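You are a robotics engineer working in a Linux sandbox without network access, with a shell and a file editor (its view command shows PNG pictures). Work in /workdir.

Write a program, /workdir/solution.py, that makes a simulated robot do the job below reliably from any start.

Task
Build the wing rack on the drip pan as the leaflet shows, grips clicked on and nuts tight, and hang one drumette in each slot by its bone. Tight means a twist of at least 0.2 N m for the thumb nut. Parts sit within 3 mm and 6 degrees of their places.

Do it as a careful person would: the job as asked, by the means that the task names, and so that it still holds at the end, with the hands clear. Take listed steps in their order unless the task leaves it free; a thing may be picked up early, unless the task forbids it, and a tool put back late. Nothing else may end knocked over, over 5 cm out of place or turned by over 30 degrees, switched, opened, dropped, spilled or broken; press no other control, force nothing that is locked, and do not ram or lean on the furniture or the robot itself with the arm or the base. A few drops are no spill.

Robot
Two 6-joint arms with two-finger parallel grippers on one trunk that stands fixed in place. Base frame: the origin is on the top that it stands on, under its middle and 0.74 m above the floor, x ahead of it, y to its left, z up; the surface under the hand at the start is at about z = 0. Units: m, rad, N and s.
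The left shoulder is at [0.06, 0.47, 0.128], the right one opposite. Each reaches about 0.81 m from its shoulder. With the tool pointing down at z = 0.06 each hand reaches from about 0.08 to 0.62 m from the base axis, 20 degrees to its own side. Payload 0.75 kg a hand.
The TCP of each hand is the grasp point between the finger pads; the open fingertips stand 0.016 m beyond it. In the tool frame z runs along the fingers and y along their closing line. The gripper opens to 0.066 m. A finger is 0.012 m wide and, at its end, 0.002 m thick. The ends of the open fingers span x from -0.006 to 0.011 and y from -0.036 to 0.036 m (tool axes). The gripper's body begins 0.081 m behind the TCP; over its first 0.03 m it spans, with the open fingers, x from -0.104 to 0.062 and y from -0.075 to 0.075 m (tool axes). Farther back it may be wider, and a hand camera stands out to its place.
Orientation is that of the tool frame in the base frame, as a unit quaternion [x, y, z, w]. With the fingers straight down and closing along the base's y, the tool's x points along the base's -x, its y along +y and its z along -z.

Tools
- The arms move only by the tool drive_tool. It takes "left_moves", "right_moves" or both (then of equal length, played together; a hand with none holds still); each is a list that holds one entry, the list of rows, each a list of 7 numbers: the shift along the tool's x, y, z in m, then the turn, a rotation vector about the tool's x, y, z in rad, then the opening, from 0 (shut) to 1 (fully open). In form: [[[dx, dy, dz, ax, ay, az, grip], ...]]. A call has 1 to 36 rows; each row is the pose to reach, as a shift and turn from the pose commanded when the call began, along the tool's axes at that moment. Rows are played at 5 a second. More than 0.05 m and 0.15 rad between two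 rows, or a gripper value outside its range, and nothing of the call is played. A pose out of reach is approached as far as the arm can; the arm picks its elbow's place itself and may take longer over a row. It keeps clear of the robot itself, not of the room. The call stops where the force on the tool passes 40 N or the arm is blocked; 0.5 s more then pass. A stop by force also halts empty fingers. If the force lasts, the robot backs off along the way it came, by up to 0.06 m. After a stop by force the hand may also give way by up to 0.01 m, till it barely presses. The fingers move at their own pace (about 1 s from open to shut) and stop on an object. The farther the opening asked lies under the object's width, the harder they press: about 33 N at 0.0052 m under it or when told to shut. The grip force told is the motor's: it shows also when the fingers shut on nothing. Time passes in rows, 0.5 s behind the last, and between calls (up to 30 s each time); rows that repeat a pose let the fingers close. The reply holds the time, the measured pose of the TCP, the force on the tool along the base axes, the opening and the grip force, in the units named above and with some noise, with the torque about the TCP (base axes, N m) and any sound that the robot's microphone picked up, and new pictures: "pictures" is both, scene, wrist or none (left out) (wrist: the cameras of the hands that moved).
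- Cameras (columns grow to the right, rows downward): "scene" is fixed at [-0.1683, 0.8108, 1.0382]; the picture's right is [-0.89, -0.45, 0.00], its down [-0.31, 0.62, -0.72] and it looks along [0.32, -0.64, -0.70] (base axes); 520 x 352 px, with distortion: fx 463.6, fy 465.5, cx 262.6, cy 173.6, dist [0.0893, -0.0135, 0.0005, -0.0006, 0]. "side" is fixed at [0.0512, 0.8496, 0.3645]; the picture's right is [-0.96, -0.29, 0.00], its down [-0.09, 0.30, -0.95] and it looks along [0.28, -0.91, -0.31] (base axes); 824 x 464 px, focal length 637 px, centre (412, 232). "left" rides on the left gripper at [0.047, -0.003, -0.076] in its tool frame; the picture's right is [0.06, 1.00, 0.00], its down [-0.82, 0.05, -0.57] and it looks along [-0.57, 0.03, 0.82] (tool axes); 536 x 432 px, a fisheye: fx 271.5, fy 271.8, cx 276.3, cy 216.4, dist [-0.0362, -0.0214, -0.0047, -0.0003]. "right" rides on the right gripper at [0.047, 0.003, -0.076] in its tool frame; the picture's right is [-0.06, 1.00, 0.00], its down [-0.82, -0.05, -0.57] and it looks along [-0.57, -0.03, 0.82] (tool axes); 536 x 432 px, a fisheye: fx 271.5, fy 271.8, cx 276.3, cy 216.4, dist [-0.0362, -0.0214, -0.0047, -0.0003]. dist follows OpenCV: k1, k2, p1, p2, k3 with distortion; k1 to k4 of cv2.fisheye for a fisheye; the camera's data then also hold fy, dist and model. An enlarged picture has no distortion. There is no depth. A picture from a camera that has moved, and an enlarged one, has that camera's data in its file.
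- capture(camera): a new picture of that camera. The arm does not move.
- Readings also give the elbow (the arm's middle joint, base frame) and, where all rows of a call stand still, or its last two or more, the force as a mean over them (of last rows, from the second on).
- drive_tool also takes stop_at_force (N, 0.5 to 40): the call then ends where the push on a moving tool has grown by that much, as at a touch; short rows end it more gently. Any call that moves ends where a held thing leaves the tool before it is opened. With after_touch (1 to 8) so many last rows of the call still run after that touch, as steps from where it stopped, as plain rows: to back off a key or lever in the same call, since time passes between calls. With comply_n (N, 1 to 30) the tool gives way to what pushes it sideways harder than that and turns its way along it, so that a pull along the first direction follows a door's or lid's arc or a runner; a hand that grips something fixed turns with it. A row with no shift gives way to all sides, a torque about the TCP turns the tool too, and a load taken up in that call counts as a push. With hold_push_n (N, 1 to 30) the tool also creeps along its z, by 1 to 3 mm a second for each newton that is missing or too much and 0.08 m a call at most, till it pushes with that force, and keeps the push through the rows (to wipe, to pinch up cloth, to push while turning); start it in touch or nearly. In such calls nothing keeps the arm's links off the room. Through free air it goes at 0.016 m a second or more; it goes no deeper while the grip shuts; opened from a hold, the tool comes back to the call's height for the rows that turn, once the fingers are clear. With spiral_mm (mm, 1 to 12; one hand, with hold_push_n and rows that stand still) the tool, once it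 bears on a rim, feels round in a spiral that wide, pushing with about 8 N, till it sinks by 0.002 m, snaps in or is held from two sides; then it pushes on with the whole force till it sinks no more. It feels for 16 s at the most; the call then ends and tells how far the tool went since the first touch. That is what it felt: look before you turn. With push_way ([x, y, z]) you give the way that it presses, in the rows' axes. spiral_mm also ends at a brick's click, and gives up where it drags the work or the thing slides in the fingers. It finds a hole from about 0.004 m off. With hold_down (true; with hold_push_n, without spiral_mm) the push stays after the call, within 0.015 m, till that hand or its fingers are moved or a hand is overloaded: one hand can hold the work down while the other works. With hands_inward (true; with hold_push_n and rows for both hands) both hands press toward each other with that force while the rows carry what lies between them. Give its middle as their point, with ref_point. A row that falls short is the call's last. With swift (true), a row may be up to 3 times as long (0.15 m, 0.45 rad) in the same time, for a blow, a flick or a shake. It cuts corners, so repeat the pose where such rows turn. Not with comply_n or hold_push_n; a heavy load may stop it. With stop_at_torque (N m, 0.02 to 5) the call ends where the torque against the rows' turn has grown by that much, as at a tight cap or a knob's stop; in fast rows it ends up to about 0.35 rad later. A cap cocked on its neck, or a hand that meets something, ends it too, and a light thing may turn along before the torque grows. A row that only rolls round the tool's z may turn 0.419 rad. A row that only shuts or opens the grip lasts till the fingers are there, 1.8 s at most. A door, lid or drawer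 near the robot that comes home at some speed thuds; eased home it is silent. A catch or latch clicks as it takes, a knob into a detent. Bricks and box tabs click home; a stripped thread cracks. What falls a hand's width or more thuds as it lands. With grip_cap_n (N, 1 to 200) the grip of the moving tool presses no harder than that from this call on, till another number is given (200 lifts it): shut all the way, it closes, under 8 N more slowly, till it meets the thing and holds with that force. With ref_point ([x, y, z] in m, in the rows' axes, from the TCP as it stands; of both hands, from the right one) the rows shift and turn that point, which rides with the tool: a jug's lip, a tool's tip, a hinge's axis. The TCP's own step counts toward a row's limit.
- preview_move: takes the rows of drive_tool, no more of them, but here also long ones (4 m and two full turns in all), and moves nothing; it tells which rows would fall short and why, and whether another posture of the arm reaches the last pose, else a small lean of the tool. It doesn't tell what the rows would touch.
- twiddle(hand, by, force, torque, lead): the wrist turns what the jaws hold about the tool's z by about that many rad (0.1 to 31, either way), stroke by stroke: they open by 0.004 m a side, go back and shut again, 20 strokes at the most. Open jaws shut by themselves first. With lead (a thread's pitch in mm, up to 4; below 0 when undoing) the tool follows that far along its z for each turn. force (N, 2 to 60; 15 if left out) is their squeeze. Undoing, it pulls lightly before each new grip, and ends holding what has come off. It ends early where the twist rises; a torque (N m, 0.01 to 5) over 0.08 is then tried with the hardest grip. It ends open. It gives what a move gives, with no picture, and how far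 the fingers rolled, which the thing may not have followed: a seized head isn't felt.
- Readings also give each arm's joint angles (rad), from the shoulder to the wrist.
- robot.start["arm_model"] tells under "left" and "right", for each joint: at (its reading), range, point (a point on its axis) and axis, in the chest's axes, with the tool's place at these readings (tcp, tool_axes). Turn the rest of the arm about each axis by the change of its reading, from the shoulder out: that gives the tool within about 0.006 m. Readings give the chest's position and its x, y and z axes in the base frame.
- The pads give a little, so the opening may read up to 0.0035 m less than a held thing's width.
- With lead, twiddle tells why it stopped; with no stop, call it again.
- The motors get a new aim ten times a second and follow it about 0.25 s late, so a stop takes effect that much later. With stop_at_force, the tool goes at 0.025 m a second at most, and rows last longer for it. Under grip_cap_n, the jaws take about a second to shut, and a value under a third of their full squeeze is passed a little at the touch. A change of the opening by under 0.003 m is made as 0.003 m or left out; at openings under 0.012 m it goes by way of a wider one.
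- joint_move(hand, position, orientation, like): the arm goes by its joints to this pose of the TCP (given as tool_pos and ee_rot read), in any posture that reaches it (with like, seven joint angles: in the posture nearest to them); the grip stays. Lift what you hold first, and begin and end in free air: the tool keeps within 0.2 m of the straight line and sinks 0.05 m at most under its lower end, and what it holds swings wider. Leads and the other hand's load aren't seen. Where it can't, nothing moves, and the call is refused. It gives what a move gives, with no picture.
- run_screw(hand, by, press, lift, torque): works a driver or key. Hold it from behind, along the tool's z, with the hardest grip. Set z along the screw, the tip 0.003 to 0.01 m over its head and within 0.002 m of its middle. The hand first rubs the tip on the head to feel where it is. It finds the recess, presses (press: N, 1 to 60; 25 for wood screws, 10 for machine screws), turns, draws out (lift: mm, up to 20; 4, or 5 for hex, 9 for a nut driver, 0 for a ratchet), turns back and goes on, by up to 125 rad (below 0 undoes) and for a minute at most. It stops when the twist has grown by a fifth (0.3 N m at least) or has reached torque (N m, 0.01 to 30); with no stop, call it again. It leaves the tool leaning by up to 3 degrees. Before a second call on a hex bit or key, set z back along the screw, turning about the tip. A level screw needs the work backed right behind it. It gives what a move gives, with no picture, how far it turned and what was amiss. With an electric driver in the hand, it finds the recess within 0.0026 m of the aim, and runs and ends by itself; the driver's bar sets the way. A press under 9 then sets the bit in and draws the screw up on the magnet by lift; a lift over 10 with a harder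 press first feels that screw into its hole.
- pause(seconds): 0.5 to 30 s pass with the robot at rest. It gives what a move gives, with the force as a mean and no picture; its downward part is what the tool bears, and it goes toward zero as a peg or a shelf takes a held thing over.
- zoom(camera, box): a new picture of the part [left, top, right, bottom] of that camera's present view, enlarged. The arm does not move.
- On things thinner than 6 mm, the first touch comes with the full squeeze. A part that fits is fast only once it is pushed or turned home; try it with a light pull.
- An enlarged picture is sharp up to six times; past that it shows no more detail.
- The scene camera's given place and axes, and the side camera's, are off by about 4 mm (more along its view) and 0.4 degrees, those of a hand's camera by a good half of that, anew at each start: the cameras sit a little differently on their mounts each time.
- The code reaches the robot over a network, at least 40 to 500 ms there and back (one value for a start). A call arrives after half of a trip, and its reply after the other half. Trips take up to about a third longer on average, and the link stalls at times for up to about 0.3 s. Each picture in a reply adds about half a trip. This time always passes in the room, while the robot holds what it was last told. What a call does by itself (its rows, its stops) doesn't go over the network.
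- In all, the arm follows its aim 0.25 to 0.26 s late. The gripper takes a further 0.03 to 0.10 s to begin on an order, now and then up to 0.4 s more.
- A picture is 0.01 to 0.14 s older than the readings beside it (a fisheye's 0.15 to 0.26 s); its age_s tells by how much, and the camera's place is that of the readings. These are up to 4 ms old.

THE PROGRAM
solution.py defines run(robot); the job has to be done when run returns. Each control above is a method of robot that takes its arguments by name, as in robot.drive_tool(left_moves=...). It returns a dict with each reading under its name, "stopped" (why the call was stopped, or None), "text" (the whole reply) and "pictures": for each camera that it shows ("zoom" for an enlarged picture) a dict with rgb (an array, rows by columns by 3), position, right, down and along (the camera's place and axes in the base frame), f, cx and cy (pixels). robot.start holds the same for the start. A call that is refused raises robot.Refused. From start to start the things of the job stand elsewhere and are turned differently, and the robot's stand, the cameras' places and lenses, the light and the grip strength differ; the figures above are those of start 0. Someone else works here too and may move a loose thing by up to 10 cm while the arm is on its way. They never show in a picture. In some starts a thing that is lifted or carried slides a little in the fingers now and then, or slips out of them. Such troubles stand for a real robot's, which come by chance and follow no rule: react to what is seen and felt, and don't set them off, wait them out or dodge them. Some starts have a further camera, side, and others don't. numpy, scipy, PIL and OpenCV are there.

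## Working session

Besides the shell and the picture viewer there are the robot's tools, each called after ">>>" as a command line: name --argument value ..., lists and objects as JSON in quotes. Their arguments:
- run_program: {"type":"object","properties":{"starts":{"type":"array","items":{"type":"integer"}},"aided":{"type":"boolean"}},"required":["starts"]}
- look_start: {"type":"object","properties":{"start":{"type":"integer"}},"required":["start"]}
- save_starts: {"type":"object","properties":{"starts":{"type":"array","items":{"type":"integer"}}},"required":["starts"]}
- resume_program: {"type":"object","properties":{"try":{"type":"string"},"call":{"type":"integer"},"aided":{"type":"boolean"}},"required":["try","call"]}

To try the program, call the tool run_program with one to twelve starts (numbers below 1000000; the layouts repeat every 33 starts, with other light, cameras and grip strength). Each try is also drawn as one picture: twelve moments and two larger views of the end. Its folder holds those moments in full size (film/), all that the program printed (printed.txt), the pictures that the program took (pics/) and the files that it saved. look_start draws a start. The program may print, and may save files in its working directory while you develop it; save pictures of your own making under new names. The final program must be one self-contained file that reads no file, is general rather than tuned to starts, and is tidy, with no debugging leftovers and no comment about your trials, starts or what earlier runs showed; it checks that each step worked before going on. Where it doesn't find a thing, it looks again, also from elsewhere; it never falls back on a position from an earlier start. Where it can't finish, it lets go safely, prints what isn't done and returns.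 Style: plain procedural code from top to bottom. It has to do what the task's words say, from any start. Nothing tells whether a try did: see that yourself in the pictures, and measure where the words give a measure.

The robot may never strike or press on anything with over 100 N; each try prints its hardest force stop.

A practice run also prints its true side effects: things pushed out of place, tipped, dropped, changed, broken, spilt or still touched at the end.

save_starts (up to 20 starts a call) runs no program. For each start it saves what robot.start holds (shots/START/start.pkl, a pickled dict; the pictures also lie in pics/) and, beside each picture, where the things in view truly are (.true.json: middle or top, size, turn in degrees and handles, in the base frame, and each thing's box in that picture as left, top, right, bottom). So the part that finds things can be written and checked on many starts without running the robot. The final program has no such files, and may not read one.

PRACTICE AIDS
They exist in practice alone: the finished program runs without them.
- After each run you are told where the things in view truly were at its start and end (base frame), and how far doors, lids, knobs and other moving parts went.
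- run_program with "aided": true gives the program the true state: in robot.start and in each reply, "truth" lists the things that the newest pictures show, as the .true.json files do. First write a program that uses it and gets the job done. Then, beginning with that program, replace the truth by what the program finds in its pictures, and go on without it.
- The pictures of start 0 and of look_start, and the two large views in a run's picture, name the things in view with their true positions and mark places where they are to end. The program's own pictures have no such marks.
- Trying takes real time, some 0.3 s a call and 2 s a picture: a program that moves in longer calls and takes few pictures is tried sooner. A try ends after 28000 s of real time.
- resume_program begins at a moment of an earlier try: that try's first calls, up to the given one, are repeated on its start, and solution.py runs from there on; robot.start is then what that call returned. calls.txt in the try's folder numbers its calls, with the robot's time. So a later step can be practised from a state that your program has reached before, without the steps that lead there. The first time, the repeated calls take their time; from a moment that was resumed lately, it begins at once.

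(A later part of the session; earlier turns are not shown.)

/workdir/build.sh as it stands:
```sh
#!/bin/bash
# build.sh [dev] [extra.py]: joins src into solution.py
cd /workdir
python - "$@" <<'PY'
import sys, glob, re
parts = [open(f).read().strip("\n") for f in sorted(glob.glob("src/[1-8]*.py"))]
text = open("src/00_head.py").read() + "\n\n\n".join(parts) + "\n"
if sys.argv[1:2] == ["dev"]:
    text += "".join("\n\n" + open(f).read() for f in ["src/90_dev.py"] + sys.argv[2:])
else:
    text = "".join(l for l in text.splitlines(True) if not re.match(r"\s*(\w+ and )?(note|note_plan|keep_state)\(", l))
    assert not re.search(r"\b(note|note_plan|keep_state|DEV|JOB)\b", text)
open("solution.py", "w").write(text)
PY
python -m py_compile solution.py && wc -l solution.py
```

```bash
cd /workdir && cat src/60_handle.py
```

```text
# ---------------------------------------------------------------- choosing a grasp

def hold(height, inset, width, openings, yaws, pitches=range(-30, 41, 10), best=0, ahead=3, offsets=(0,), rolls=(0,),
         cost=0.0, force=200):
    """Ways to take a kind, as tool poses in its frame: this height on it lies so far behind the fingertips (mm, degrees)."""
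    grasps = []
    for yaw, pitch, roll, offset, wide in product(yaws, pitches, rolls, offsets, openings):
        rot = turn([roll * DEG, 0, 0]) @ pointing_down(yaw * DEG, pitch * DEG)
        pos = (np.array([offset, 0, height]) - rot @ [ahead, 0, 16 - inset]) * MM
        grasps.append(dict(pose=(pos, rot), width=width * MM, opening=wide * MM, release=openings[-1] * MM, force=force,
                           cost=cost + 0.2 * (pitch < 0) + abs(pitch - best) / 50 + abs(offset) / 20 + (openings[0] - wide) / 8))
    return grasps


ENDS, NEARLY_ENDS, SIDES, ANY_PITCH = (0, 180), (-20, 0, 20, 160, 180, 200), (0, 90, 180, 270), range(-180, 180, 10)
# the grasps with which each kind is fitted
GRASPS = dict(grip=hold(11, 6.5, 18, (34, 25), ENDS, range(-30, 31, 10)),
              cup=hold(21, 9, 45, (62, 54), ALL_ROUND),
              post=hold(72, 15, 16, (34,), SIDES, best=10),
              plate=hold(13, 7, 6, (24,), ENDS, (0, 10, 20)),
              nut=hold(10.7, 7, 26.2, (42, 35), ALL_ROUND, (0,), ahead=0.5),
              drumette=hold(75.7, 10.5, 18, (38, 29), ALL_ROUND, best=10),
              pan=hold(9, 3, 56.2, (66,), ALL_ROUND, (0, 10, 20)))
# the grasps with which a thing that lies badly is set on a better spot
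SPARE_GRASPS = dict(grip=hold(11, 6.5, 18, (34, 25), ENDS, offsets=(0, -20, 20))
                    + hold(14.5, 4, 18, (34, 25), ENDS, offsets=(0, -20, 20), cost=1)
                    + hold(14.5, 4, 18, (34, 25), ENDS, offsets=(0, -20, 20), rolls=(18, -18), cost=4)
                    + hold(9, 1, 18, (32, 24), ENDS, offsets=(0, -20, 20), rolls=(90, -90)),
                    cup=hold(18, 7, 45, (62, 54), ALL_ROUND, ANY_PITCH),
                    post=[grasp for height in (90, 72, 45, 20) for grasp in hold(height, 4, 16, (34, 25), SIDES, ANY_PITCH)],
                    plate=[],
                    nut=hold(10.7, 6, 26.2, (42, 35), ALL_ROUND, ANY_PITCH) + hold(12.7, 3, 26.2, (42, 35), ALL_ROUND, cost=1)
                    + hold(8, 3, 26.2, (42,), ALL_ROUND, range(120, 241, 10)),
                    drumette=hold(75.7, 4.5, 18, (38, 29), ALL_ROUND, ANY_PITCH)
                    + hold(19, 6, 34.5, (54, 45), NEARLY_ENDS, ANY_PITCH, cost=2, force=3)
                    + hold(20, 6, 37, (56, 48), NEARLY_ENDS, ANY_PITCH, rolls=(25, -25), cost=3, force=3)
                    + hold(20, 6, 41, (58, 52), NEARLY_ENDS, ANY_PITCH, rolls=(45, -45), cost=4, force=3))
# the yaws at which each kind looks the same
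SYMMETRY = dict(grip=ENDS, cup=ALL_ROUND, post=SIDES, plate=ENDS, nut=ALL_ROUND, drumette=ALL_ROUND)
# the leans (about x and y, in degrees) from which a kind falls back on its foot
RIGHTING = dict(grip=((40, 0), (-40, 0)), cup=((0, 15), (0, 30)), nut=((0, 10), (0, 20)))


def plan_move(thing, start, goals, grasps, lift, suits=None):
    """The hand, grasp and goal that take a thing from start most easily, or None. Goals are (pose, cost)."""
    ignore = [one for one in THINGS if one is thing or one["seat"] and thing["name"] == "pan"]
    things, known, options = {hand: surroundings(hand, ignore, alone=True) for hand in HANDS}, {}, []

    def cost_of(hand, pose, width, crowding=False):
        key = hand, width, crowding, (np.r_[pose[0] * 10, pose[1].ravel()].round(3) + 0.0).tobytes()
        if key not in known:
            known[key] = crowding_cost(pose, width, things[hand], lift) if crowding else posture_cost(hand, pose, width, lift)
        return known[key]

    for hand, grasp in product(HANDS, grasps):
        first = compose(start, grasp["pose"])
        if first[1][2, 2] < -0.4 and abs(first[1][2, 1]) < 0.5:
            tried = sum(plan["hand"] == hand and norm(plan["grasp"]["pose"][1] - grasp["pose"][1]) < 0.4 for plan in thing["tried"])
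            cost = grasp["cost"] + cost_of(hand, first, grasp["opening"]) + tried * (tried + 1)
            for goal, extra in goals if cost < np.inf else ():
                last = compose(goal, grasp["pose"])
                if suits is None or suits(last):
                    options.append(dict(cost=cost + extra + cost_of(hand, last, grasp["release"]), thing=thing, hand=hand,
                                        grasp=grasp, goal=goal, goals=goals, place=None, first=first, last=last))
    return cheapest(options, lambda plan: cost_of(plan["hand"], plan["first"], plan["grasp"]["opening"], True)
                    + cost_of(plan["hand"], plan["last"], plan["grasp"]["release"], True))


def free_spots(thing, lying=False):
    """Level points well apart, on the rack or the bare table, with room for a thing and the fingers round it."""
    if thing["name"] == "plate":
        return [thing["home"][0]]
    others = [one for one in THINGS if one is not thing and one["value"] is not None and not one["hand"]]
    depots = [seat_pose(place)[0] for place in DEPOTS[bool(seated("plate"))].get(thing["name"], ())]
    spots = [depot for depot in depots if all(one["seat"] or norm(one["value"][0] - depot) > 0.05 for one in others)]
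    points = TABLE[::6, ::6][area((0.08, 0.46), (-0.42, 0.42))[::6, ::6]]
    placed = [(one["value"], PAN_BULK if one["name"] == "pan" else one["shape"]) for one in others]
    room = np.min([((points + 0.005 * UP) @ planes[:, :3].T + planes[:, 3]).max(1)
                   for pose, shape in placed + FIXTURES for _, planes, _, _ in solids_of(None, pose, shape)], axis=0)
    sizes = np.abs(thing["shape"]["bulk"] - thing["shape"]["middle"]).max(0)
    for k in np.argsort(-room):
        if room[k] > max(sizes[0] + 0.02, sizes[2] * lying) and all(norm(points[k] - spot) > 0.08 for spot in spots):
            spots.append(points[k])
    return spots


def resting_goals(thing, spots):
    """The (pose, cost) in which a thing may be let go on these (point, cost) so that it comes to stand upright."""
    leans = [(0, 0), *(RIGHTING.get(thing["name"], ()) if tilt_of(pose_of(thing)[1]) > 40 * DEG else ())]
    yaws = heading(thing) + np.array(ENDS if thing["name"] == "plate" else ALL_ROUND) * DEG
    return [(resting(thing["shape"], spin(yaw) @ turn(np.array([*lean, 0]) * DEG), point), cost + norm(lean) / 15)
            for (point, cost), yaw, lean in product(spots, yaws, leans)]


def lying_goals(thing, on_side):
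    """The (pose, cost) in which a fallen thing may be laid down: best with its top toward an arm, to be stood up next."""
    goals, (pos, lying) = [], thing["value"]
    if on_side and tilt_of(lying) > 135 * DEG:
        lying = tilted(0, 90 * DEG)
    for point, yaw in product(free_spots(thing, lying=True), ALL_ROUND):
        rot, arm = spin(yaw * DEG) @ lying, min((shoulder(hand) - point for hand in HANDS), key=norm)
        cost = 3 - 3 * rot[:, 2] @ unit(flat(arm)) + 20 * abs(norm(arm) - 0.42)
        if on_side or norm(point - pos) > 0.06:
            goals.append((resting(thing["shape"], rot, point), cost))
    return goals


# ---------------------------------------------------------------- taking things up and setting them down

IN_HAND = np.array([0.8 * MM, 0.5 * MM, 0.8 * MM, 0.7 * DEG, 1.0 * DEG, 0.7 * DEG])
SLIPPED = np.array([4 * MM, 0.5 * MM, 4 * MM, 1 * DEG, 8 * DEG, 1.5 * DEG])


def refit(views, things, guesses, need=None):
    """As fit_best; a drumette first gets the oval shape that suits these views best."""
    def share(shape):
        thing["shape"] = shape
        return match(views, [thing])[0]["share"]

    thing = things[0]
    if thing["name"] == "drumette":
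        set_thing(thing, *guesses[0], thing["hand"])
        thing["shape"] = max(OVAL_DRUMETTES, key=share)
    return fit_best(views, things, guesses, need_of(thing) + 0.12, need)


def guesses_in_hand(thing):
    """A held thing is where it was, or it has slid or pivoted between the pads."""
    pos, rot = thing["value"]
    pivots = [turn([0, angle * DEG, 0]) for angle in (15, -15, 30, -30)]
    down = unit(-tool_pose(thing["hand"])[1][2] * [1, 0, 1])
    shifts = [slide * MM * down for slide in range(7, 44 if thing["name"] == "post" else 15, 7)] + [(7 * MM, 0, 0), (-7 * MM, 0, 0)]
    poses = [(pos, rot)] + [(pos + shift, rot) for shift in shifts] + [(PAD + pivot @ (pos - PAD), pivot @ rot) for pivot in pivots]
    return [((pos, rot), IN_HAND)] + [(pose, SLIPPED) for pose in poses]


def top_of(thing):
    return outline_of(thing)[:, 2].max()


def hover(hand, thing, grasp):
    """Go to where the open fingers stand well over a thing."""
    park(other(hand))
    ARM[hand]["grip"] = max(grasp["opening"] / FULL_OPENING, 0.8)
    pose = compose(pose_of(thing), grasp["pose"])
    travel(hand, backed_off(pose, top_of(thing) - pose[0][2] + 0.05))


def examine(hand, thing):
    """See from close by exactly how a thing stands."""
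    pose, (_, z, _, turned) = thing["value"], STANDING[thing["name"]][:4]
    views = [wide_view(hand) if thing["name"] in ("plate", "pan") else close_view(hand, outline_of(thing), 22)]
    if thing["name"] == "pan":
        carry_along(3)
        seen = fit(views, [thing], 0.3)
        carry_along()
    else:
        seen = refit(views, [thing], [(pose, spread(4, min(z, 1.2), max(turned, 3), lean)) for lean in (0.4, 2.5)])
    if not seen or norm(thing["value"][0] - pose[0]) > 0.015 or not looks_right(views[0], thing):
        raise lose(thing)


def seize(hand, thing, grasp):
    """Come down on a thing and shut the fingers on it."""
    pose = compose(pose_of(thing), grasp["pose"])
    ARM[hand]["grip"] = grasp["opening"] / FULL_OPENING
    move(hand, backed_off(pose, min(top_of(thing) - pose[0][2] + 0.02, 0.03)))
    miss = settle(hand, 1.5 * MM)
    if miss[2] > -0.011:
        move(hand, pose, 0.005)
        miss = settle(hand, 0.9 * MM, 1.5 * MM)
    pos, rot = compose(inverse(tool_pose(hand)), pose_of(thing))
    if norm(miss) < 0.006:
        set_grip(hand, 0, grip_cap_n=grasp["force"])
    note("take", thing["name"], "miss", miss * 1000, "width", opening(hand) * 1000, "force", LINK["reading"][hand + "_gripper_force"], "moved", (tool_pose(hand)[0] - pose[0]) * 1000)
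    if not grasp["width"] - 0.005 < opening(hand) < grasp["width"] + 0.003:
        set_grip(hand, grasp["opening"])
        move(hand, backed_off(pose, top_of(thing) - pose[0][2] + 0.04))
        raise Trouble(f"the fingers missed the {thing['name']}") if thing["seat"] else lose(thing)
    centred, square_on = inverse(grasp["pose"])
    pitched = turn(turn_vector(rot @ square_on.T) * [0, 1, 0])
    set_thing(thing, ([pos[0], centred[1], pos[2]], pitched @ square_on), IN_HAND, hand)
    thing["width"] = opening(hand)


def take(plan):
    hand, thing = plan["hand"], plan["thing"]
    thing["plan"] = plan
    thing["tried"].append(plan)
    hover(hand, thing, plan["grasp"])
    examine(hand, thing)
    seize(hand, thing, plan["grasp"])


def tool_for(thing, goal):
    return compose(goal, inverse(thing["value"]))


def let_go(hand):
    """Open a little and draw the hand clear. A thing that has entered its place counts as seated, till it is looked at."""
    thing = held_by(hand)
    thing["seat"] = thing["plan"]["place"] if engaged(thing) else None
    set_thing(thing, pose_of(thing), spread(1.5, 1, 1.5, 1))
    press(hand, 0)
    set_grip(hand, thing["plan"]["grasp"]["release"])
    pos, rot = aim_of(hand)
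    if abs(rot[2, 1]) > 0.6:
        move(hand, (pos - 0.03 * unit(flat(rot[:, 2])), rot), 0.006)
    move(hand, backed_off(aim_of(hand), max(top_of(thing) - pos[2], 0) + 0.045))
    ARM[hand]["grip"] = 1.0


def put_away(hand, goals=()):
    """Set the held thing down at the easiest of these (pose, cost) or on any free spot; upright, if that can be done."""
    thing = held_by(hand)
    width, things, spots = thing["plan"]["grasp"]["release"], surroundings(hand, alone=True), free_spots(thing)
    goals = [*goals, *resting_goals(thing, [(spot, 6) for spot in spots])]
    for look in (True, False):
        poses = [(tool_for(thing, goal), cost) for goal, cost in goals]
        for spot, yaw in product(spots, ALL_ROUND):
            pos, rot = tool_for(thing, resting(thing["shape"], pointing_down(yaw * DEG) @ thing["value"][1], spot))
            poses.append((raised((pos, rot), max(0.02 - pos[2], 0)), 20))
        best = cheapest([dict(pose=pose, cost=cost + posture_cost(hand, pose, width, 0.02)) for pose, cost in poses],
                        lambda option: crowding_cost(option["pose"], width, things, 0.02), np.inf)
        if not best:
            raise Trouble(f"there is no room to set the {thing['name']} down")
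        note("put away", thing["name"], best["cost"], best["pose"][0] * 1000, "tool", best["pose"][1][:, 2] * 10)
        travel(hand, raised(best["pose"], 0.02))
        if look:
            refit([close_view(hand, outline_of(thing), 40)], [thing], guesses_in_hand(thing), 0.3)
    move(hand, raised(best["pose"], 0.004), 0.008)
    settle(hand, 1.5 * MM, 2 * MM)
    rise(hand, -0.004, 0.003)
    press(hand, 2)
    note("   low", lowest_of(pose_of(thing), thing["shape"]) * 1000, LINK["reading"][hand + "_ft_force"])
    let_go(hand)
    thing["inspected"] = tilt_of(thing["value"][1]) < 5 * DEG


# ---------------------------------------------------------------- places on the pan

# how far a fitted part may stand from its drawn place
SEAT_PLAY = dict(grip=spread(0.7, 0.5, 1, 1), cup=spread(0.7, 0.5, 0, 0.2), post=spread(0.25, 0.6, 0.7, 0.5),
                 plate=spread(1, 0.7, 0.4, 0.3), nut=spread(1, 1, 0, 0.5), drumette=spread(2, 1.5, 0, 3))
# how high over its place each kind enters it
DEPTH = dict(grip=(RIB_TOP - TAB_TOP) * MM, cup=(RING_TOP - PAN_FLOOR) * MM, post=(SOCKET_TOP - PAN_FLOOR) * MM,
             plate=(STUD_TOP - SHOULDER) * MM, nut=(STUD_TOP - SHOULDER - PLATE_TOP) * MM, drumette=18 * MM)


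def seat(x=0.0, y=0.0, z=0.0):
    """A place on the pan, in mm."""
    return np.array([x, y, z]) * MM, np.eye(3)


# where things may be set down between two grasps, before the plate is on and after
PAN_DEPOTS = [seat(x, y, PAN_FLOOR) for x in (-75, 75) for y in (-42, 42)]
DEPOTS = dict(grip=PAN_DEPOTS, cup=PAN_DEPOTS), dict(nut=[seat(x, 0, RACK_TOP) for x in (-92, 92)])


def seat_pose(place):
    return compose(named("pan")[0]["value"], place)


def occupant(name, place):
    return next((thing for thing in seated(name) if norm(thing["seat"][0] - place[0]) < MM), None)


def carry_along(shift=0.0):
    """Allow for a shift of the pan by so many mm, and put the fitted parts where that leaves them."""
    pan, cov = named("pan")[0], BELIEF["cov"]
    loosen(pan, spread(shift, 0.02 * shift, shift / 3, 0.01 * shift))
    for thing in THINGS:
        if thing["seat"] and not thing["hand"]:
            thing["value"] = seat_pose(thing["seat"])
            lever = twists_of(pan["value"][0] - thing["value"][0], np.eye(3))
            cov[thing["index"], :] = lever @ cov[pan["index"], :]
            cov[:, thing["index"]] = cov[:, pan["index"]] @ lever.T
            loosen(thing, SEAT_PLAY[thing["name"]])


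def bearers(name, place):
    """The parts that this kind rests on, or that show best where those are."""
    if name == "nut":
        return [post for post in seated("post") if norm(flat(post["seat"][0] - place[0])) < 0.01] + seated("plate")
    return seated("plate") if name == "drumette" else (seated("post") if name == "plate" else []) + named("pan")


def target(name, place):
    """The pose of a place, as the parts that bear it truly stand."""
    parts = bearers(name, place)
    base = parts[-1]
    pos, rot = compose(base["value"], compose(inverse(base["seat"]), place) if base["seat"] else place)
    tips = sorted((spot_on(post, z=STUD_TOP * MM) for post in parts[:-1]), key=lambda tip: tip[0])
    if len(tips) == 2:
        rot = spin(bearing(tips[1] - tips[0]) - heading(base)) @ rot
    return (flat(np.mean(tips, axis=0)) + pos * UP if tips else pos), rot


def off_target(thing, place):
    """How far a thing is from a place, along the pan's axes."""
    return (pose_of(thing)[0] - target(thing["name"], place)[0]) @ named("pan")[0]["value"][1]


def engaged(thing):
    """Whether a thing has entered the place that it is meant for."""
    if not thing["plan"]["place"]:
        return False
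    off = off_target(thing, thing["plan"]["place"])
    return thing["clicked"] or norm(off[:2]) < 0.015 and off[2] < DEPTH[thing["name"]] - 0.003


def find_pan():
    """Find the pan anew, and with it all that is fitted to it."""
    pan, views = named("pan")[0], []
    pose, pan["lost"] = (flat(pan["value"][0]), spin(heading(pan))), False
    for view in views_round(pose[0]):
        views.append(view)
        set_thing(pan, pose, spread(1))
        carry_along(10)
        if not fit(views[-2:], [pan] + seated("plate"), 0.33) and (len(views) < 3 or spot([pan], views, around(pose[0], 0.15))):
            set_thing(pan, pose, spread(10))
        else:
            return carry_along()
    raise Trouble("the pan is not to be seen")


def side_views(hand):
    """Both ends of the rack, seen from beside it."""
    views = []
    for x in (-90, 90):
        middle = seat_pose(seat(x, 0, 110))[0]
        views.append(look_from(hand, middle, bearing(middle - shoulder(hand)), 0.29, 35 * DEG, 20 * DEG))
        views += [close_view(hand, np.vstack([outline_of(post, low=0.07), spot_on(post, z=0.185)]), 25) for post in seated("post")]
    return views


def sight(thing, place, views, shift=4):
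    """See exactly how the held thing and its place stand."""
    parts = bearers(thing["name"], place)
    carry_along(shift)
    if not fit(views, parts[-1:], 0.3):
        raise lose(named("pan")[0])
    carry_along(0.5)
    if not any(refit(views, [thing, *some], guesses_in_hand(thing), 0.28) for some in (parts, parts[-1:])):
        raise Trouble(f"the {thing['name']} does not show between the fingers")


def take_aim(hand, thing, place, height):
    """Hold the thing at this height over a place, and look at both."""
    name = thing["name"]
    pos, rot = raised(tool_for(thing, target(name, place)), height)
    if name == "plate":
        travel(hand, (pos, rot))
        views = [wide_view(hand)] + side_views(other(hand))
    elif name == "drumette":
        travel(hand, (pos, rot))
        views = [wide_view(hand), close_view(hand, outline_of(thing), 40)]
    else:
        travel(hand, (pos - 0.015 * unit(flat(rot[:, 0])), rot))
        patch = seat_pose(place)[0] + DEPTH[name] * UP + 0.02 * np.array([[1, 1, 0], [1, -1, 0], [-1, 1, 0], [-1, -1, 0]])
        views = [wide_view(hand), close_view(hand, np.vstack([outline_of(thing, high=0.03), patch]))]
    sight(thing, place, views)
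    if spare_reach(hand, tool_for(thing, target(name, place))) < -0.002:
        raise Trouble(f"the {name} cannot be brought to its place as it is held")


def bring(hand, thing, place, height, step, rest=0):
    """Move the held thing straight to this height over a place. Tells how high over it the thing then is."""
    move(hand, raised(tool_for(thing, target(thing["name"], place)), height), step, rest)
    return off_target(thing, place)[2]


def dip(hand, thing, place):
    """Bring the held thing down on the mouth of its place. Tells whether it went in."""
    depth = DEPTH[thing["name"]]
    press(hand, 0)
    bring(hand, thing, place, depth + 0.005, 0.006)
    settle(hand, 0.6 * MM, 2 * MM, thing["value"][0], 0.003 if thing["name"] == "plate" else 0.009)
    if bring(hand, thing, place, depth - 0.006, 0.003, rest=1) > depth - 0.003:
        note("   first", off_target(thing, place) * 1000)
        press(hand, 4)
        if not engaged(thing):
            note("   pressed", off_target(thing, place) * 1000)
            jiggle(hand)
    note("enter", thing["name"], "miss", DEV["miss"] * 1000, "off", off_target(thing, place) * 1000, "depth", depth * 1000, "turn", turn_vector(pose_of(thing)[1] @ target(thing["name"], place)[1].T) / DEG)
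    return engaged(thing)


def astray(thing, place):
    """Whether the hand has been led so far aside that the thing cannot be in its place."""
    return norm(off_target(thing, place)[:2]) > 0.0045


def sink(hand, thing, place, stop):
    """Lower the held thing step by step to the height stop, as long as it follows. Tells whether it did."""
    height, aim = off_target(thing, place)[2], np.inf
    while aim > stop:
        aim = max(height - 0.009, stop)
        height = bring(hand, thing, place, aim, 0.004)
        note("   sink", off_target(thing, place) * 1000)
        if height > aim + 0.006 or astray(thing, place):
            return False
    return True


def jiggle(hand):
    """Shake the hand gently, so that what it holds finds its way past an edge."""
    pos, rot = aim_of(hand)
    waves = np.sin(np.outer(np.linspace(0, 2 * np.pi, 25), (1, 3, 2))) * (2 * MM, 1.5 * MM, 2.5 * DEG)
    follow(hand, [(pos + [x, y, 0], spin(yaw) @ rot) for x, y, yaw in waves], rest=1)


def lower_into(hand, thing, place, force, stop=0.0, short=0.003):
    """Lower the held thing into its place, down to the height stop or at most short of it, and press it there."""
    depth = DEPTH[thing["name"]]
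    for _ in range(3):
        take_aim(hand, thing, place, depth + (0.055 if thing["name"] == "plate" else 0.018))
        entered = any(dip(hand, thing, place) for _ in range(2))
        if entered and not sink(hand, thing, place, stop) and not astray(thing, place):
            jiggle(hand)
            note("   jiggled", off_target(thing, place) * 1000)
            sink(hand, thing, place, stop)
        if entered and not astray(thing, place):
            press(hand, force)
            note("home", thing["name"], "off", off_target(thing, place) * 1000, LINK["reading"][hand + "_ft_force"])
            if thing["clicked"] or off_target(thing, place)[2] < stop + short:
                return
        press(hand, 0)
        bring(hand, thing, place, depth + 0.012, 0.005)
    raise Trouble(f"the {thing['name']} does not go into its place")


def look_at_place(thing):
    """Find a seated thing at its place, from over it and if need be from other sides."""
    name, hand, place = thing["name"], thing["plan"]["hand"], thing["seat"]
    support, turned, off = bearers(name, place)[-1:], STANDING[name][3] / 2, flat(thing["value"][0] - target(name, place)[0])
    carry_along()
    hover(hand, thing, thing["plan"]["grasp"])
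    for swing in (0, 0.9, -0.9):
        middle = flat(middle_of(thing)) + top_of(thing) * UP
        views = [look_from(hand, middle, bearing(middle - shoulder(hand)) + swing, 0.19, 15 * DEG, 5 * DEG) if swing else wide_view(hand)]
        carry_along(8 if swing else 4)
        if name != "plate":
            fit(views, support, 0.3)
            views.append(close_view(hand, outline_of(thing), 25))
        pose = target(name, place)
        guesses = [(pose, spread(3, 0.8 if name == "drumette" else 2, turned, 1.5)),
                   (raised(pose, DEPTH[name] / 3), spread(5, 5, turned, 4)), ((pose[0] + off, pose[1]), spread(5, 2, turned, 4))]
        if refit(views, [thing] + support * (name != "plate"), guesses, 0.3) and looks_right(views[0], thing):
            note("seated", name, off_target(thing, place) * 1000, "lean", turn_vector(thing["value"][1] @ pose[1].T) / DEG)
            return
    raise lose(thing)
```

```bash
cd /workdir && cat src/70_job.py src/80_main.py
```

```text
# ---------------------------------------------------------------- fitting each kind

THREAD, THREAD_PITCH = 6.7 * MM, 1 * MM


def click_on(hand, grip, place):
    lower_into(hand, grip, place, 24, short=0.006)
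    for force in (31, 37):
        if not grip["clicked"]:
            press(hand, force)


def set_in_ring(hand, cup, place):
    lower_into(hand, cup, place, 6, short=0.004)


def plug_in(hand, post, place):
    lower_into(hand, post, place, 12, short=0.022)


def lay_on_posts(hand, plate, place):
    lower_into(hand, plate, place, 5)


def start_on_stud(hand, nut, place):
    lower_into(hand, nut, place, 3, stop=THREAD)
    press(hand, 0)
    run_down(hand, nut, 30, 0.41, 10)


def run_down(hand, nut, angle, step, force):
    """Turn the held nut on its stud by about this angle, stroke by stroke. Tells whether it got snug."""
    grasp, place = nut["plan"]["grasp"], nut["plan"]["place"]
    pose = compose((pose_of(nut)[0], target("nut", place)[1]), grasp["pose"])
    height, width = max(off_target(nut, place)[2], 0), grasp["width"] + 0.012
    things = surroundings(hand, [one for one in THINGS if one["seat"]])
    half = next((half for half in np.arange(1.4, 0.6, -0.1) if abs(roll_of(hand, pose)) + half < 2.95 and all(
        clearance(turned_by(pose, way * half), width, things) > 0.012 for way in (1, -1))), 0.6)
    for stroke in range(round(angle / (2 * half))):
        roll(hand, -2 * half if stroke else -half, width)
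        move(hand, turned_by(raised(pose, -min(stroke * half / np.pi * THREAD_PITCH, height)), -half), 0.005)
        settle(hand, 1.5 * MM, 3 * MM, roll=0.05)
        stopped = roll(hand, 2 * half, 0, step, grip_cap_n=force, stop_at_torque=0.2)
        note("   stroke", half, DEV["miss"] * 1000, (tool_pose(hand)[0] - aim_of(hand)[0]) * 1000, twist_on(hand), opening(hand) * 1000)
        if stopped:
            return "torque" in stopped
    return False


def twist_on(hand):
    return LINK["reading"][hand + "_wrist_torque"][2]


def twist_home(hand, friction, least):
    """Twist the held nut on in small steps. Tells whether it has twice withstood the least twist."""
    twists, stopped = [], None
    press(hand, 5)
    while len(twists) < 10 and sum(twist > 0.34 for twist in twists) < 2 and not stopped:
        stopped = roll(hand, 0.09, 0, 0.04)
        twists.append(twist_on(hand) - friction)
    note("twists", np.array(twists) * 100, "friction", friction, opening(hand) * 1000)
    return sum(twist > least for twist in twists) >= 2


def hang(hand, drumette, place):
    """Slide the bone into its slot from the side."""
    def out(distance):
        return place[0] + [0, distance * np.sign(place[0][1]), 0], place[1]

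    take_aim(hand, drumette, out(0.05), 0.07)
    for _ in range(2):
        bring(hand, drumette, out(0.05), 0.01, 0.015)
        bring(hand, drumette, out(0.028), 0.01, 0.01)
        settle(hand, 1.2 * MM, 2.5 * MM, neck_in_hand(drumette))
        if slide_home(hand, drumette, place, 0.01):
            return
    bring(hand, drumette, out(0.05), 0.01, 0.01)
    raise Trouble("the bone does not go into its slot")


def neck_in_hand(drumette):
    return drumette["value"][0] + drumette["value"][1][:, 2] * 0.064


def slide_home(hand, drumette, place, lift):
    """Slide the bone to the end of its slot and lower the knuckle as far as the fingers allow. Tells whether it is in."""
    bring(hand, drumette, place, lift, 0.006, rest=1)
    sight(drumette, place, [wide_view(hand), close_view(hand, outline_of(drumette, low=0.03), 40)], shift=2)
    note("hang in", off_target(drumette, place) * 1000, LINK["reading"][hand + "_ft_force"])
    if norm(off_target(drumette, place)[:2]) > 0.008:
        return False
    goal = target("drumette", place)
    room = lowest_of(tool_for(drumette, goal), fingers_shape(29)) - goal[0][2] - KNUCKLE * MM
    bring(hand, drumette, place, max(0.0015 - room, 0.001), 0.004)
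    settle(hand, 1.0 * MM, 2 * MM, neck_in_hand(drumette))
    note("hang down", off_target(drumette, place) * 1000, "room", room * 1000, LINK["reading"][hand + "_ft_force"])
    return True


def push_deeper(drumette):
    """Take a drumette that hangs short of its place by the top of its knuckle, and slide it home."""
    hand, grasp = drumette["plan"]["hand"], drumette["plan"]["grasp"]
    hover(hand, drumette, grasp)
    seize(hand, drumette, dict(grasp, pose=raised(grasp["pose"], 0.007)))
    rise(hand, 0.004, 0.003)
    drumette["pushed"] = True
    slide_home(hand, drumette, drumette["seat"], 0.004)
    let_go(hand)


def from_outside(pose):
    """The fingers close along the rack, and the hand's camera is on the side away from it."""
    return (pose[1][:, 0] @ named("pan")[0]["value"][1][:, 1]) * np.sign(on_pan(pose[0])[1]) > 0.75


# per kind: how it is fitted, which tool poses suit that, and how high over its place it may be seen afterwards
FITTING = dict(grip=(click_on, None, 1.5 * MM), cup=(set_in_ring, None, 2.5 * MM), post=(plug_in, None, 2.5 * MM),
               plate=(lay_on_posts, None, 2.5 * MM), nut=(start_on_stud, lambda pose: pose[1][0, 0] < -0.8, THREAD + 3 * MM),
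               drumette=(hang, from_outside, 4 * MM))


# ---------------------------------------------------------------- the steps of the leaflet
# Each step makes one try from whatever state it meets, and tells whether its aim is reached.

def candidates(name, place):
    """The loose things that may go to this place, each found and looked at: those on the pan, the nearest, the rest."""
    loose = [thing for thing in named(name) if not thing["seat"]]
    for thing in loose:
        if thing["lost"] or thing["value"] is None or not (thing["inspected"] or inspect(thing)):
            find_again(thing)
    if name == "drumette":
        loose = sorted(loose, key=lambda thing: -thing["value"][0][1] * np.sign(place[0][1]))[:(len(loose) - 1) % 6 + 1]
    loose.sort(key=lambda thing: norm(thing["value"][0] - seat_pose(place)[0]))
    inside = [(np.abs(on_pan(middle_of(thing)))[:2] < (0.16, 0.095)).all() for thing in loose]
    beside = [thing for thing, within in zip(loose, inside) if not within]
    return [thing for thing, within in zip(loose, inside) if within], beside[:2], beside[2:]


def first_moves(name, loose, place):
    """For these loose things, the first moves of the ways to the place. Such a move may end on a free spot."""
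    def direct(thing, start):
        plan = plan_move(thing, start, goals, GRASPS[name], lift, FITTING[name][1])
        return plan and dict(plan, place=(place[0], named("pan")[0]["value"][1].T @ plan["goal"][1]))

    release, lift = raised(place, 0.008 if name == "drumette" else 0), DEPTH[name] + 0.006
    goals = [(seat_pose(turned_by(release, yaw * DEG)), 0) for yaw in SYMMETRY[name]]
    plans = [direct(thing, thing["value"]) for thing in loose]
    for thing in loose if all(not plan or plan["cost"] > 6 for plan in plans) else ():
        onward = [(spot, direct(thing, (spot, np.eye(3)))) for spot in free_spots(thing)]
        spots = [(spot, plan["cost"] + 2) for spot, plan in onward if plan]
        plans.append(plan_move(thing, thing["value"], resting_goals(thing, spots), SPARE_GRASPS[name], lift))
    for on_side, tilt in ((True, 60), (False, 135)):
        if not any(plans):
            plans = [plan_move(thing, thing["value"], lying_goals(thing, on_side), SPARE_GRASPS[name], lift)
                     for thing in loose if tilt_of(thing["value"][1]) > tilt * DEG]
    return [plan for plan in plans if plan]


def plan_route(name, place):
    """The easiest first move that brings a thing of this kind on its way to the place."""
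    groups = candidates(name, place)
    for loose in groups:
        plans = first_moves(name, loose, place)
        if plans:
            note_plan(name, min(plans, key=lambda plan: plan["cost"]))
            return min(plans, key=lambda plan: plan["cost"])
    keep_state("noplan%d" % DEV["calls"])
    for thing in sum(groups, []):
        thing["inspected"] = False
    raise Trouble(f"no {name} can be taken hold of")


def sits_right(thing):
    """Whether a seated thing is seen where it belongs."""
    name, place = thing["name"], thing["seat"]
    look_at_place(thing)
    off, lean = off_target(thing, place), tilt_of(target(name, place)[1].T @ thing["value"][1])
    if name == "drumette":
        off, lean = off + (thing["value"][1][:, 2] - UP) @ named("pan")[0]["value"][1] * 0.06, 0
    return norm(off[:2]) < (6 if thing["pushed"] else 3) * MM and off[2] < FITTING[name][2] and lean < 4.5 * DEG


def install(name, place):
    """Bring a thing of this kind to its place."""
    thing = occupant(name, place)
    if not thing:
        plan = plan_route(name, place)
        hand, thing = plan["hand"], plan["thing"]
        take(plan)
        lift_out(hand, DEPTH[name] + 0.006)
        keep_state("holding")
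        if not plan["place"]:
            put_away(hand, plan["goals"])
            thing["tried"].pop()
            return False
        FITTING[name][0](hand, thing, plan["place"])
        let_go(hand)
        if not thing["seat"]:
            raise lose(thing)
    if thing["clicked"] or sits_right(thing):
        return True
    if name == "drumette" and engaged(thing):
        push_deeper(thing)
    else:
        thing.update(seat=None, inspected=False)
    return False


def screw_down(place):
    """Start a nut on its stud, then with fresh grips turn it snug and tight."""
    snug, least = False, 0.27
    for _ in range(10):
        if not install("nut", place):
            return False
        nut = occupant("nut", place)
        hand, down = nut["plan"]["hand"], off_target(nut, place)[2] < 3.8 * MM
        for angle in (-0.3, 0.3) if snug else ():
            roll(hand, angle, FULL_OPENING)
        friction = twist_on(hand)
        seize(hand, nut, nut["plan"]["grasp"])
        if snug:
            tight, snug, least = twist_home(hand, friction, least), False, max(least - 0.03, 0.21)
        else:
            tight, snug = False, run_down(hand, nut, 13, 0.12, 200)
        let_go(hand)
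        if tight and down:
            return True
    return False


def working_place(pan):
    """The pose of the pan, near its present one, in which the arms reach all of the rack best."""
    pos, yaw = pan["value"][0], heading(pan)
    things = [(pose_of(one), one["shape"]) for one in THINGS if one["value"] is not None and one is not pan and not one["seat"]] + FIXTURES
    free = min(least_gap([(pan["value"], PAN_BULK)], things), 0.008)

    def worth(pose):
        far, near, middle = (pose[0] + pose[1] @ [x * MM, 0, 0.15] for x in (SOCKET_X, -SOCKET_X, 0))
        margins = [max(spare_reach(hand, (far, pointing_down(0))) - 0.006 * (hand == "left") for hand in HANDS),
                   spare_reach("right", (far, pointing_down(90 * DEG, 25 * DEG))),
                   spare_reach("left", (middle, pointing_down(0, 20 * DEG))), norm(near[:2]) - 0.11]
        return min(*margins, 0.015) - 0.05 * abs(pose[0][1] - pos[1]) - 0.02 * abs(bearing(pose[1][:, 0]))

    poses = [(np.array([x, pos[1] + dy, 0]), spin(yaw + change)) for x in np.arange(0.225, 0.28, 0.005)
             for dy in np.arange(-0.06, 0.041, 0.005) for change in np.arange(-12, 13, 2) * DEG]
    for goal in sorted(poses, key=worth, reverse=True):
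        way = [(pos + share * (goal[0] - pos), spin(yaw + share * (bearing(goal[1][:, 0]) - yaw))) for share in (1, 0.75, 0.5, 0.25)]
        if all(least_gap([(pose, PAN_BULK)], things) >= free - MM for pose in way):
            note("working place", goal[0] * 1000, bearing(goal[1][:, 0]) / DEG, worth(goal) * 1000, "from", pos * 1000, yaw / DEG)
            return goal
    raise Trouble("there is no room to draw the pan nearer")


def draw_pan_nearer():
    """Slide the pan by its ring to where both posts are in reach from straight above."""
    pan = named("pan")[0]
    goal = working_place(pan)
    plan = plan_move(pan, pan["value"], [(goal, 0)], GRASPS["pan"], 0.025)
    if not plan:
        raise Trouble("the pan cannot be taken hold of")
    hand = plan["hand"]
    take(plan)
    for _ in range(4):
        miss, (pos, rot) = flat(goal[0] - pose_of(pan)[0]), aim_of(hand)
        note("slide", miss * 1000, (bearing(goal[1][:, 0]) - heading(pan)) / DEG)
        if norm(miss) > 2 * MM:
            move(hand, (pos + miss, spin(bearing(goal[1][:, 0]) - heading(pan)) @ rot), 0.006)
    pos, rot = tool_pose(hand)
    move(hand, (flat(pos) + aim_of(hand)[0] * UP, rot), 0.005)
    let_go(hand)
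    set_thing(pan, (flat(pan["value"][0]), spin(heading(pan))), spread(1, 0.2, 2))
    rise(hand, 0.06)
    examine(hand, pan)
    return norm(pan["value"][0] - goal[0]) < 0.008


def steps():
    drumettes = [(f"{hand} drumette {k + 1}", seat((2.5 - k) * SLOT_PITCH, side_of(hand) * SLOT_SEAT, RACK_TOP - KNUCKLE))
                 for hand in HANDS for k in range(6)]
    return ([("finding the parts", survey)]
            + [(f"grip {k + 1}", install, "grip", seat(0, y, TAB_TOP)) for k, y in enumerate((-RIB_Y, RIB_Y))]
            + [("steam cup", install, "cup", seat(0, 0, PAN_FLOOR)), ("drawing the pan into reach", draw_pan_nearer)]
            + [(f"post {k + 1}", install, "post", seat(x, 0, PAN_FLOOR)) for k, x in enumerate((-SOCKET_X, SOCKET_X))]
            + [("plate", install, "plate", seat(0, 0, PLATE_FOOT))]
            + [(f"nut {k + 1}", screw_down, seat(x, 0, RACK_TOP)) for k, x in enumerate((-SOCKET_X, SOCKET_X))]
            + [(label, install, "drumette", place) for label, place in drumettes]
            + [(f"last look at {label}", install, "drumette", place) for label, place in drumettes])
def recover():
    """After trouble: get the hands empty and clear, and know where the pan is."""
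    call("pause", seconds=1)
    for hand in HANDS:
        thing = held_by(hand)
        if thing and (thing["name"] == "pan" or engaged(thing)):
            thing["lost"] = thing["name"] == "pan"
            let_go(hand)
        elif slipped_out(hand):
            lose(thing)
            let_go(hand)
        elif thing:
            press(hand, 0)
            lift_out(hand, 0.02)
        elif clearance(aim_of(hand), opening(hand), surroundings(hand, alone=True)) < 0.01:
            set_grip(hand, opening(hand) + 0.008)
            move(hand, backed_off(aim_of(hand), 0.05))
    if named("pan")[0]["lost"]:
        find_pan()
    for hand in filter(held_by, HANDS):
        put_away(hand)


def accomplish(step, *details):
    """Try a step until it has worked. Tells whether it has."""
    troubled = False
    for thing in THINGS:
        thing["tried"] = []
    for _ in range(10):
        try:
            if troubled:
                recover()
            troubled = False
            if step(*details):
                return True
        except (Trouble, ValueError) as trouble:
            print("Trouble:", trouble)
            note("TROUBLE", trouble)
            troubled = True
    return False


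def stand_clear():
    recover()
    for hand in HANDS:
        park(hand)
    return True


def work_through(pending):
    for label, *step in list(pending):
        note("STEP", label)
        if not accomplish(*step):
            break
        pending.pop(0)
        keep_state(JOB.update(done=label) or label.replace(" ", "_"))
    if not accomplish(stand_clear):
        print("The hands could not be drawn clear.")
    print("Not done: " + ", ".join(label for label, *_ in pending) if pending else "The rack is built and all twelve drumettes hang.")


def run(robot):
    set_up(robot)
    work_through(steps())
```

```bash
cd /workdir && ./build.sh && awk 'length>120' solution.py | wc -l && awk 'length>125' solution.py | wc -l && awk 'length>130{print FILENAME": "FNR": "length": "$0}' solution.py && python - <<'E'
import ast,collections
src=open('solution.py').read(); t=ast.parse(src)
loads=collections.Counter(n.id for n in ast.walk(t) if isinstance(n,ast.Name) and isinstance(n.ctx,ast.Load))
for n in t.body:
    if isinstance(n,(ast.FunctionDef,ast.ClassDef)) and not loads[n.name]: print('unused def',n.name)
    if isinstance(n,ast.Assign):
        for m in ast.walk(n):
            if isinstance(m,ast.Name) and isinstance(m.ctx,ast.Store) and not loads[m.id]: print('unused global',m.id)
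for f in ast.walk(t):
    if isinstance(f,ast.FunctionDef):
        st={m.id for m in ast.walk(f) if isinstance(m,ast.Name) and isinstance(m.ctx,ast.Store)}|{a.arg for a in f.args.args}
        ld={m.id for m in ast.walk(f) if isinstance(m,ast.Name) and isinstance(m.ctx,ast.Load)}
        if st-ld-{'_'}: print(f.name, st-ld-{'_'})
E
cat src/90_dev.py
```

```text
2427 solution.py
53
32
solution.py: 541: 140:     meat = oval([(10, 9.5, 0), (15.1, 13.7, 4.2), (17.2, 16, 10), (18.1, 16.8, 20), (16.1, 14.4, 31.5), (11.7, 11, 40.6), (6, 5.6, 48)], 20)
solution.py: 542: 147:     knob = oval([(4.5, 4.5, KNOB_FOOT), (8.2, 8.3, 69.3), (9, 8.4, 71.3), (10, 8.2, 75), (9.4, 7.7, 80), (6.7, 5.5, 83.2), (2.5, 2, KNOB_TOP)], 24)
solution.py: 555: 140:     return make_shape([shifted(face, (0, 0, 3))], [stand, box((200, 300), (-800, 800), (0, 700)), box((-700, 300), (-790, -690), (0, 700))])
solution.py: 577: 134:               rest=plain_shape(box((-150, 150), (-54, 54), (-20, -12)), *(box((x, x + 12), (-44, 44), (-12, -1)) for x in (-90, 78))),
solution.py: 1397: 131:         scores, best = outline_scores(shape, views, [resting(shape, rot, base) for rot, in patterns], allowed, 4 if upright else 1)
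solution.py: 1555: 136: SURVEY_VIEWS = [(0.47, 0.24, 0, 15), (0.33, 0.25, 0, 0), (0.18, 0.22, 0, 0), (0.03, 0.2, 0, 0), (0.3, 0.38, -90, 0), (0.42, 0.42, 0, 0)]
solution.py: 1570: 135:     for name, region in (("leaflet", area((x + 0.14, x + 0.34), (y - 0.12, y + 0.12))), ("grip", EVERYWHERE), ("drumette", EVERYWHERE),
solution.py: 1700: 132:             tried = sum(plan["hand"] == hand and norm(plan["grasp"]["pose"][1] - grasp["pose"][1]) < 0.4 for plan in thing["tried"])
solution.py: 1774: 132:     shifts = [slide * MM * down for slide in range(7, 44 if thing["name"] == "post" else 15, 7)] + [(7 * MM, 0, 0), (-7 * MM, 0, 0)]
solution.py: 1775: 132:     poses = [(pos, rot)] + [(pos + shift, rot) for shift in shifts] + [(PAD + pivot @ (pos - PAD), pivot @ rot) for pivot in pivots]
solution.py: 1972: 131:         views += [close_view(hand, np.vstack([outline_of(post, low=0.07), spot_on(post, z=0.185)]), 25) for post in seated("post")]
solution.py: 2074: 138:         views = [look_from(hand, middle, bearing(middle - shoulder(hand)) + swing, 0.19, 15 * DEG, 5 * DEG) if swing else wide_view(hand)]
solution.py: 2313: 139:     things = [(pose_of(one), one["shape"]) for one in THINGS if one["value"] is not None and one is not pan and not one["seat"]] + FIXTURES
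solution.py: 2326: 133:         way = [(pos + share * (goal[0] - pos), spin(yaw + share * (bearing(goal[1][:, 0]) - yaw))) for share in (1, 0.75, 0.5, 0.25)]
solution.py: 2422: 134:     print("Not done: " + ", ".join(label for label, *_ in pending) if pending else "The rack is built and all twelve drumettes hang.")
unused def run
guesses_for {'lean'}
# ---------------------------------------------------------------- development only
import pickle, traceback, os, time as _time, copy as _copy
np.set_printoptions(precision=1, suppress=True, linewidth=200)
DEV = dict(n=0, calls=0, log=None, t0=0)
JOB = dict(done=None)


def note(*a):
    if DEV["log"] is None:
        DEV["log"] = open("log.txt", "w")
    print("%4d %6.1f" % (DEV["calls"], LINK["reading"]["time"]), *["%.2f" % x if isinstance(x, (float, np.floating)) else x for x in a], file=DEV["log"], flush=True)


def keep_state(name):
    shapes = {id(s): k for k, s in SHAPES.items()}
    saved = [(t, t["shape"]) for t in THINGS]
    for t, s in saved:
        t["shape"] = shapes.get(id(s), s)
    pickle.dump((ARM, BELIEF, THINGS, DEV["calls"], {k: v for k, v in LINK["reading"].items() if k not in ("pictures", "arm_model")}, FIXTURES, globals().get("JOB")), open("state_%s.pkl" % name, "wb"))
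    for t, s in saved:
        t["shape"] = s
    note("state", name)


def take_state(data):
    a, b, c, DEV["calls"], reading, f, job = data
    ARM.clear(); ARM.update(a); BELIEF.clear(); BELIEF.update(b); THINGS[:] = c; FIXTURES[:] = f
    LINK["reading"] = reading
    if job is not None:
        JOB.clear(); JOB.update(job)
    for t in THINGS:
        if isinstance(t["shape"], str) or "corners" not in t["shape"]:
            t["shape"] = SHAPES[t["name"]]
        for k, v in dict(plan=None, home=t["value"], inspected=t["name"] not in ("grip", "cup", "nut"), lost=False, tried=[], width=0.0, clicked=False, pushed=False).items():
            t.setdefault(k, v)
    for k, (pose, shape) in enumerate(FIXTURES):
        if "corners" not in shape:
            shape["corners"] = shape["bulk"]


def resume(robot):
    import glob
    LINK["robot"] = robot
    found = []
    for log in sorted(glob.glob("/workdir/runs/*/log.txt"))[::-1]:
        for l in open(log):
            w = l.split()
            if len(w) == 4 and w[2] == "state" and w[3] not in ("holding", "end") and -0.11 < robot.start["time"] - float(w[1]) < 2.5:
                data = pickle.load(open(log[:-7] + "state_%s.pkl" % w[3], "rb"))
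                if "left_tool_pos" not in robot.start or max(np.abs(np.array(data[4][h + "_tool_pos"]) - robot.start[h + "_tool_pos"]).max() for h in HANDS) < 0.002:
                    found.append((log, w[3], data))
    print("resuming", [f[:2] for f in found][:3])
    take_state(found[0][2])
    labels = [s[0] for s in steps()]
    done = JOB.get("done")
    return steps()[labels.index(done) + 1 if isinstance(done, str) else 1:]


_call, _match, _make_view, _run, _settle = call, match, make_view, run, settle


def note_plan(name, plan):
    note("plan", name, plan["hand"], "cost", plan["cost"], "open", plan["grasp"]["opening"] * 1000, "width", plan["grasp"]["width"] * 1000, "tool", plan["first"][1][:, 2] * 10, plan["last"][1][:, 2] * 10, "from", plan["thing"]["value"][0] * 1000, "to", plan["place"][0] * 1000 if plan["place"] else ("spot", plan["goal"][0] * 1000))


def settle(*a, **k):
    DEV["miss"] = _settle(*a, **k)
    return DEV["miss"]


def call(control, **arguments):
    reply = _call(control, **arguments)
    DEV["calls"] += 1
    if "left_tool_pos" in reply:
        extra = [l for l in reply["text"].split("\n") if l and not l.startswith(("left_", "right_", "chest", "time")) and "joints allow" not in l and "stops so far" not in l]
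        if extra or reply["stopped"]:
            note("  *", control, reply["stopped"], " | ".join(extra)[:400])
    with open("replies.pkl", "ab") as f:
        pickle.dump((DEV["calls"], control, arguments, {k: v for k, v in reply.items() if k != "pictures"}, {h: _copy.deepcopy({k: ARM[h].get(k) for k in ("joints", "command", "way", "bias")}) for h in HANDS}), f)
    return reply


def make_view(hand, picture):
    view = _make_view(hand, picture)
    DEV["n"] += 1
    view["n"] = DEV["n"]
    pickle.dump(dict(view, image=cv2.imencode(".png", picture["rgb"])[1]), open("view_%03d.pkl" % DEV["n"], "wb"))
    return view


def overlay(view, things, text=""):
    image = np.ascontiguousarray(view["image"][..., ::-1]).clip(0, 255).astype(np.uint8)
    solids = blockers(view)
    for t in things:
        if t["value"] is not None:
            for u in expected_edges(view, t, solids)[1]:
                cv2.circle(image, tuple(int(x) for x in u * 16), 12, (0, 255, 0), -1, cv2.LINE_AA, 4)
    cv2.putText(image, str(text), (3, 16), 0, 0.5, (255, 255, 0), 1)
    return image


def match(views, things, need=np.inf):
    if DEV.get("offline") or np.isinf(need).all():
        return _match(views, things, need)
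    DEV["f"] = DEV.get("f", 0) + 1
    name = "%03d_%d" % (views[-1]["n"] if views else 0, DEV["f"])
    saved = DEV["log"]; DEV["log"] = open(os.devnull, "w"); keep_state("fit" + name); DEV["log"] = saved
    pickle.dump(([v["n"] for v in views], [[t is x for x in THINGS].index(True) for t in things], need), open("args_fit%s.pkl" % name, "wb"))
    before = [t["value"] for t in things]
    results = _match(views, things, need)
    shares = np.array([r["share"] for r in results])
    note("fit", name, " ".join("%s %.2f d%s r%s" % (t["name"], s, (t["value"][0] - b[0]) * 1000, turn_vector(t["value"][1] @ b[1].T) / DEG) for t, s, b in zip(things, shares, before)), "" if (shares >= need).all() else "REJECTED")
    for v in views:
        cv2.imwrite("fit_%s_%03d.jpg" % (name, v["n"]), overlay(v, things, name + " " + " ".join("%s %.2f" % (t["name"], s) for t, s in zip(things, shares))))
    return results


def run(robot):
    t0 = _time.time()
    try:
        work_through(resume(robot)) if robot.start["time"] > 1 else _run(robot)
    except Exception:
        print(traceback.format_exc()[-900:])
        note(traceback.format_exc())
    note("end", "real", _time.time() - t0, "cpu", _time.process_time(), "rss", __import__("resource").getrusage(0).ru_maxrss // 1000)
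    keep_state("end")
```

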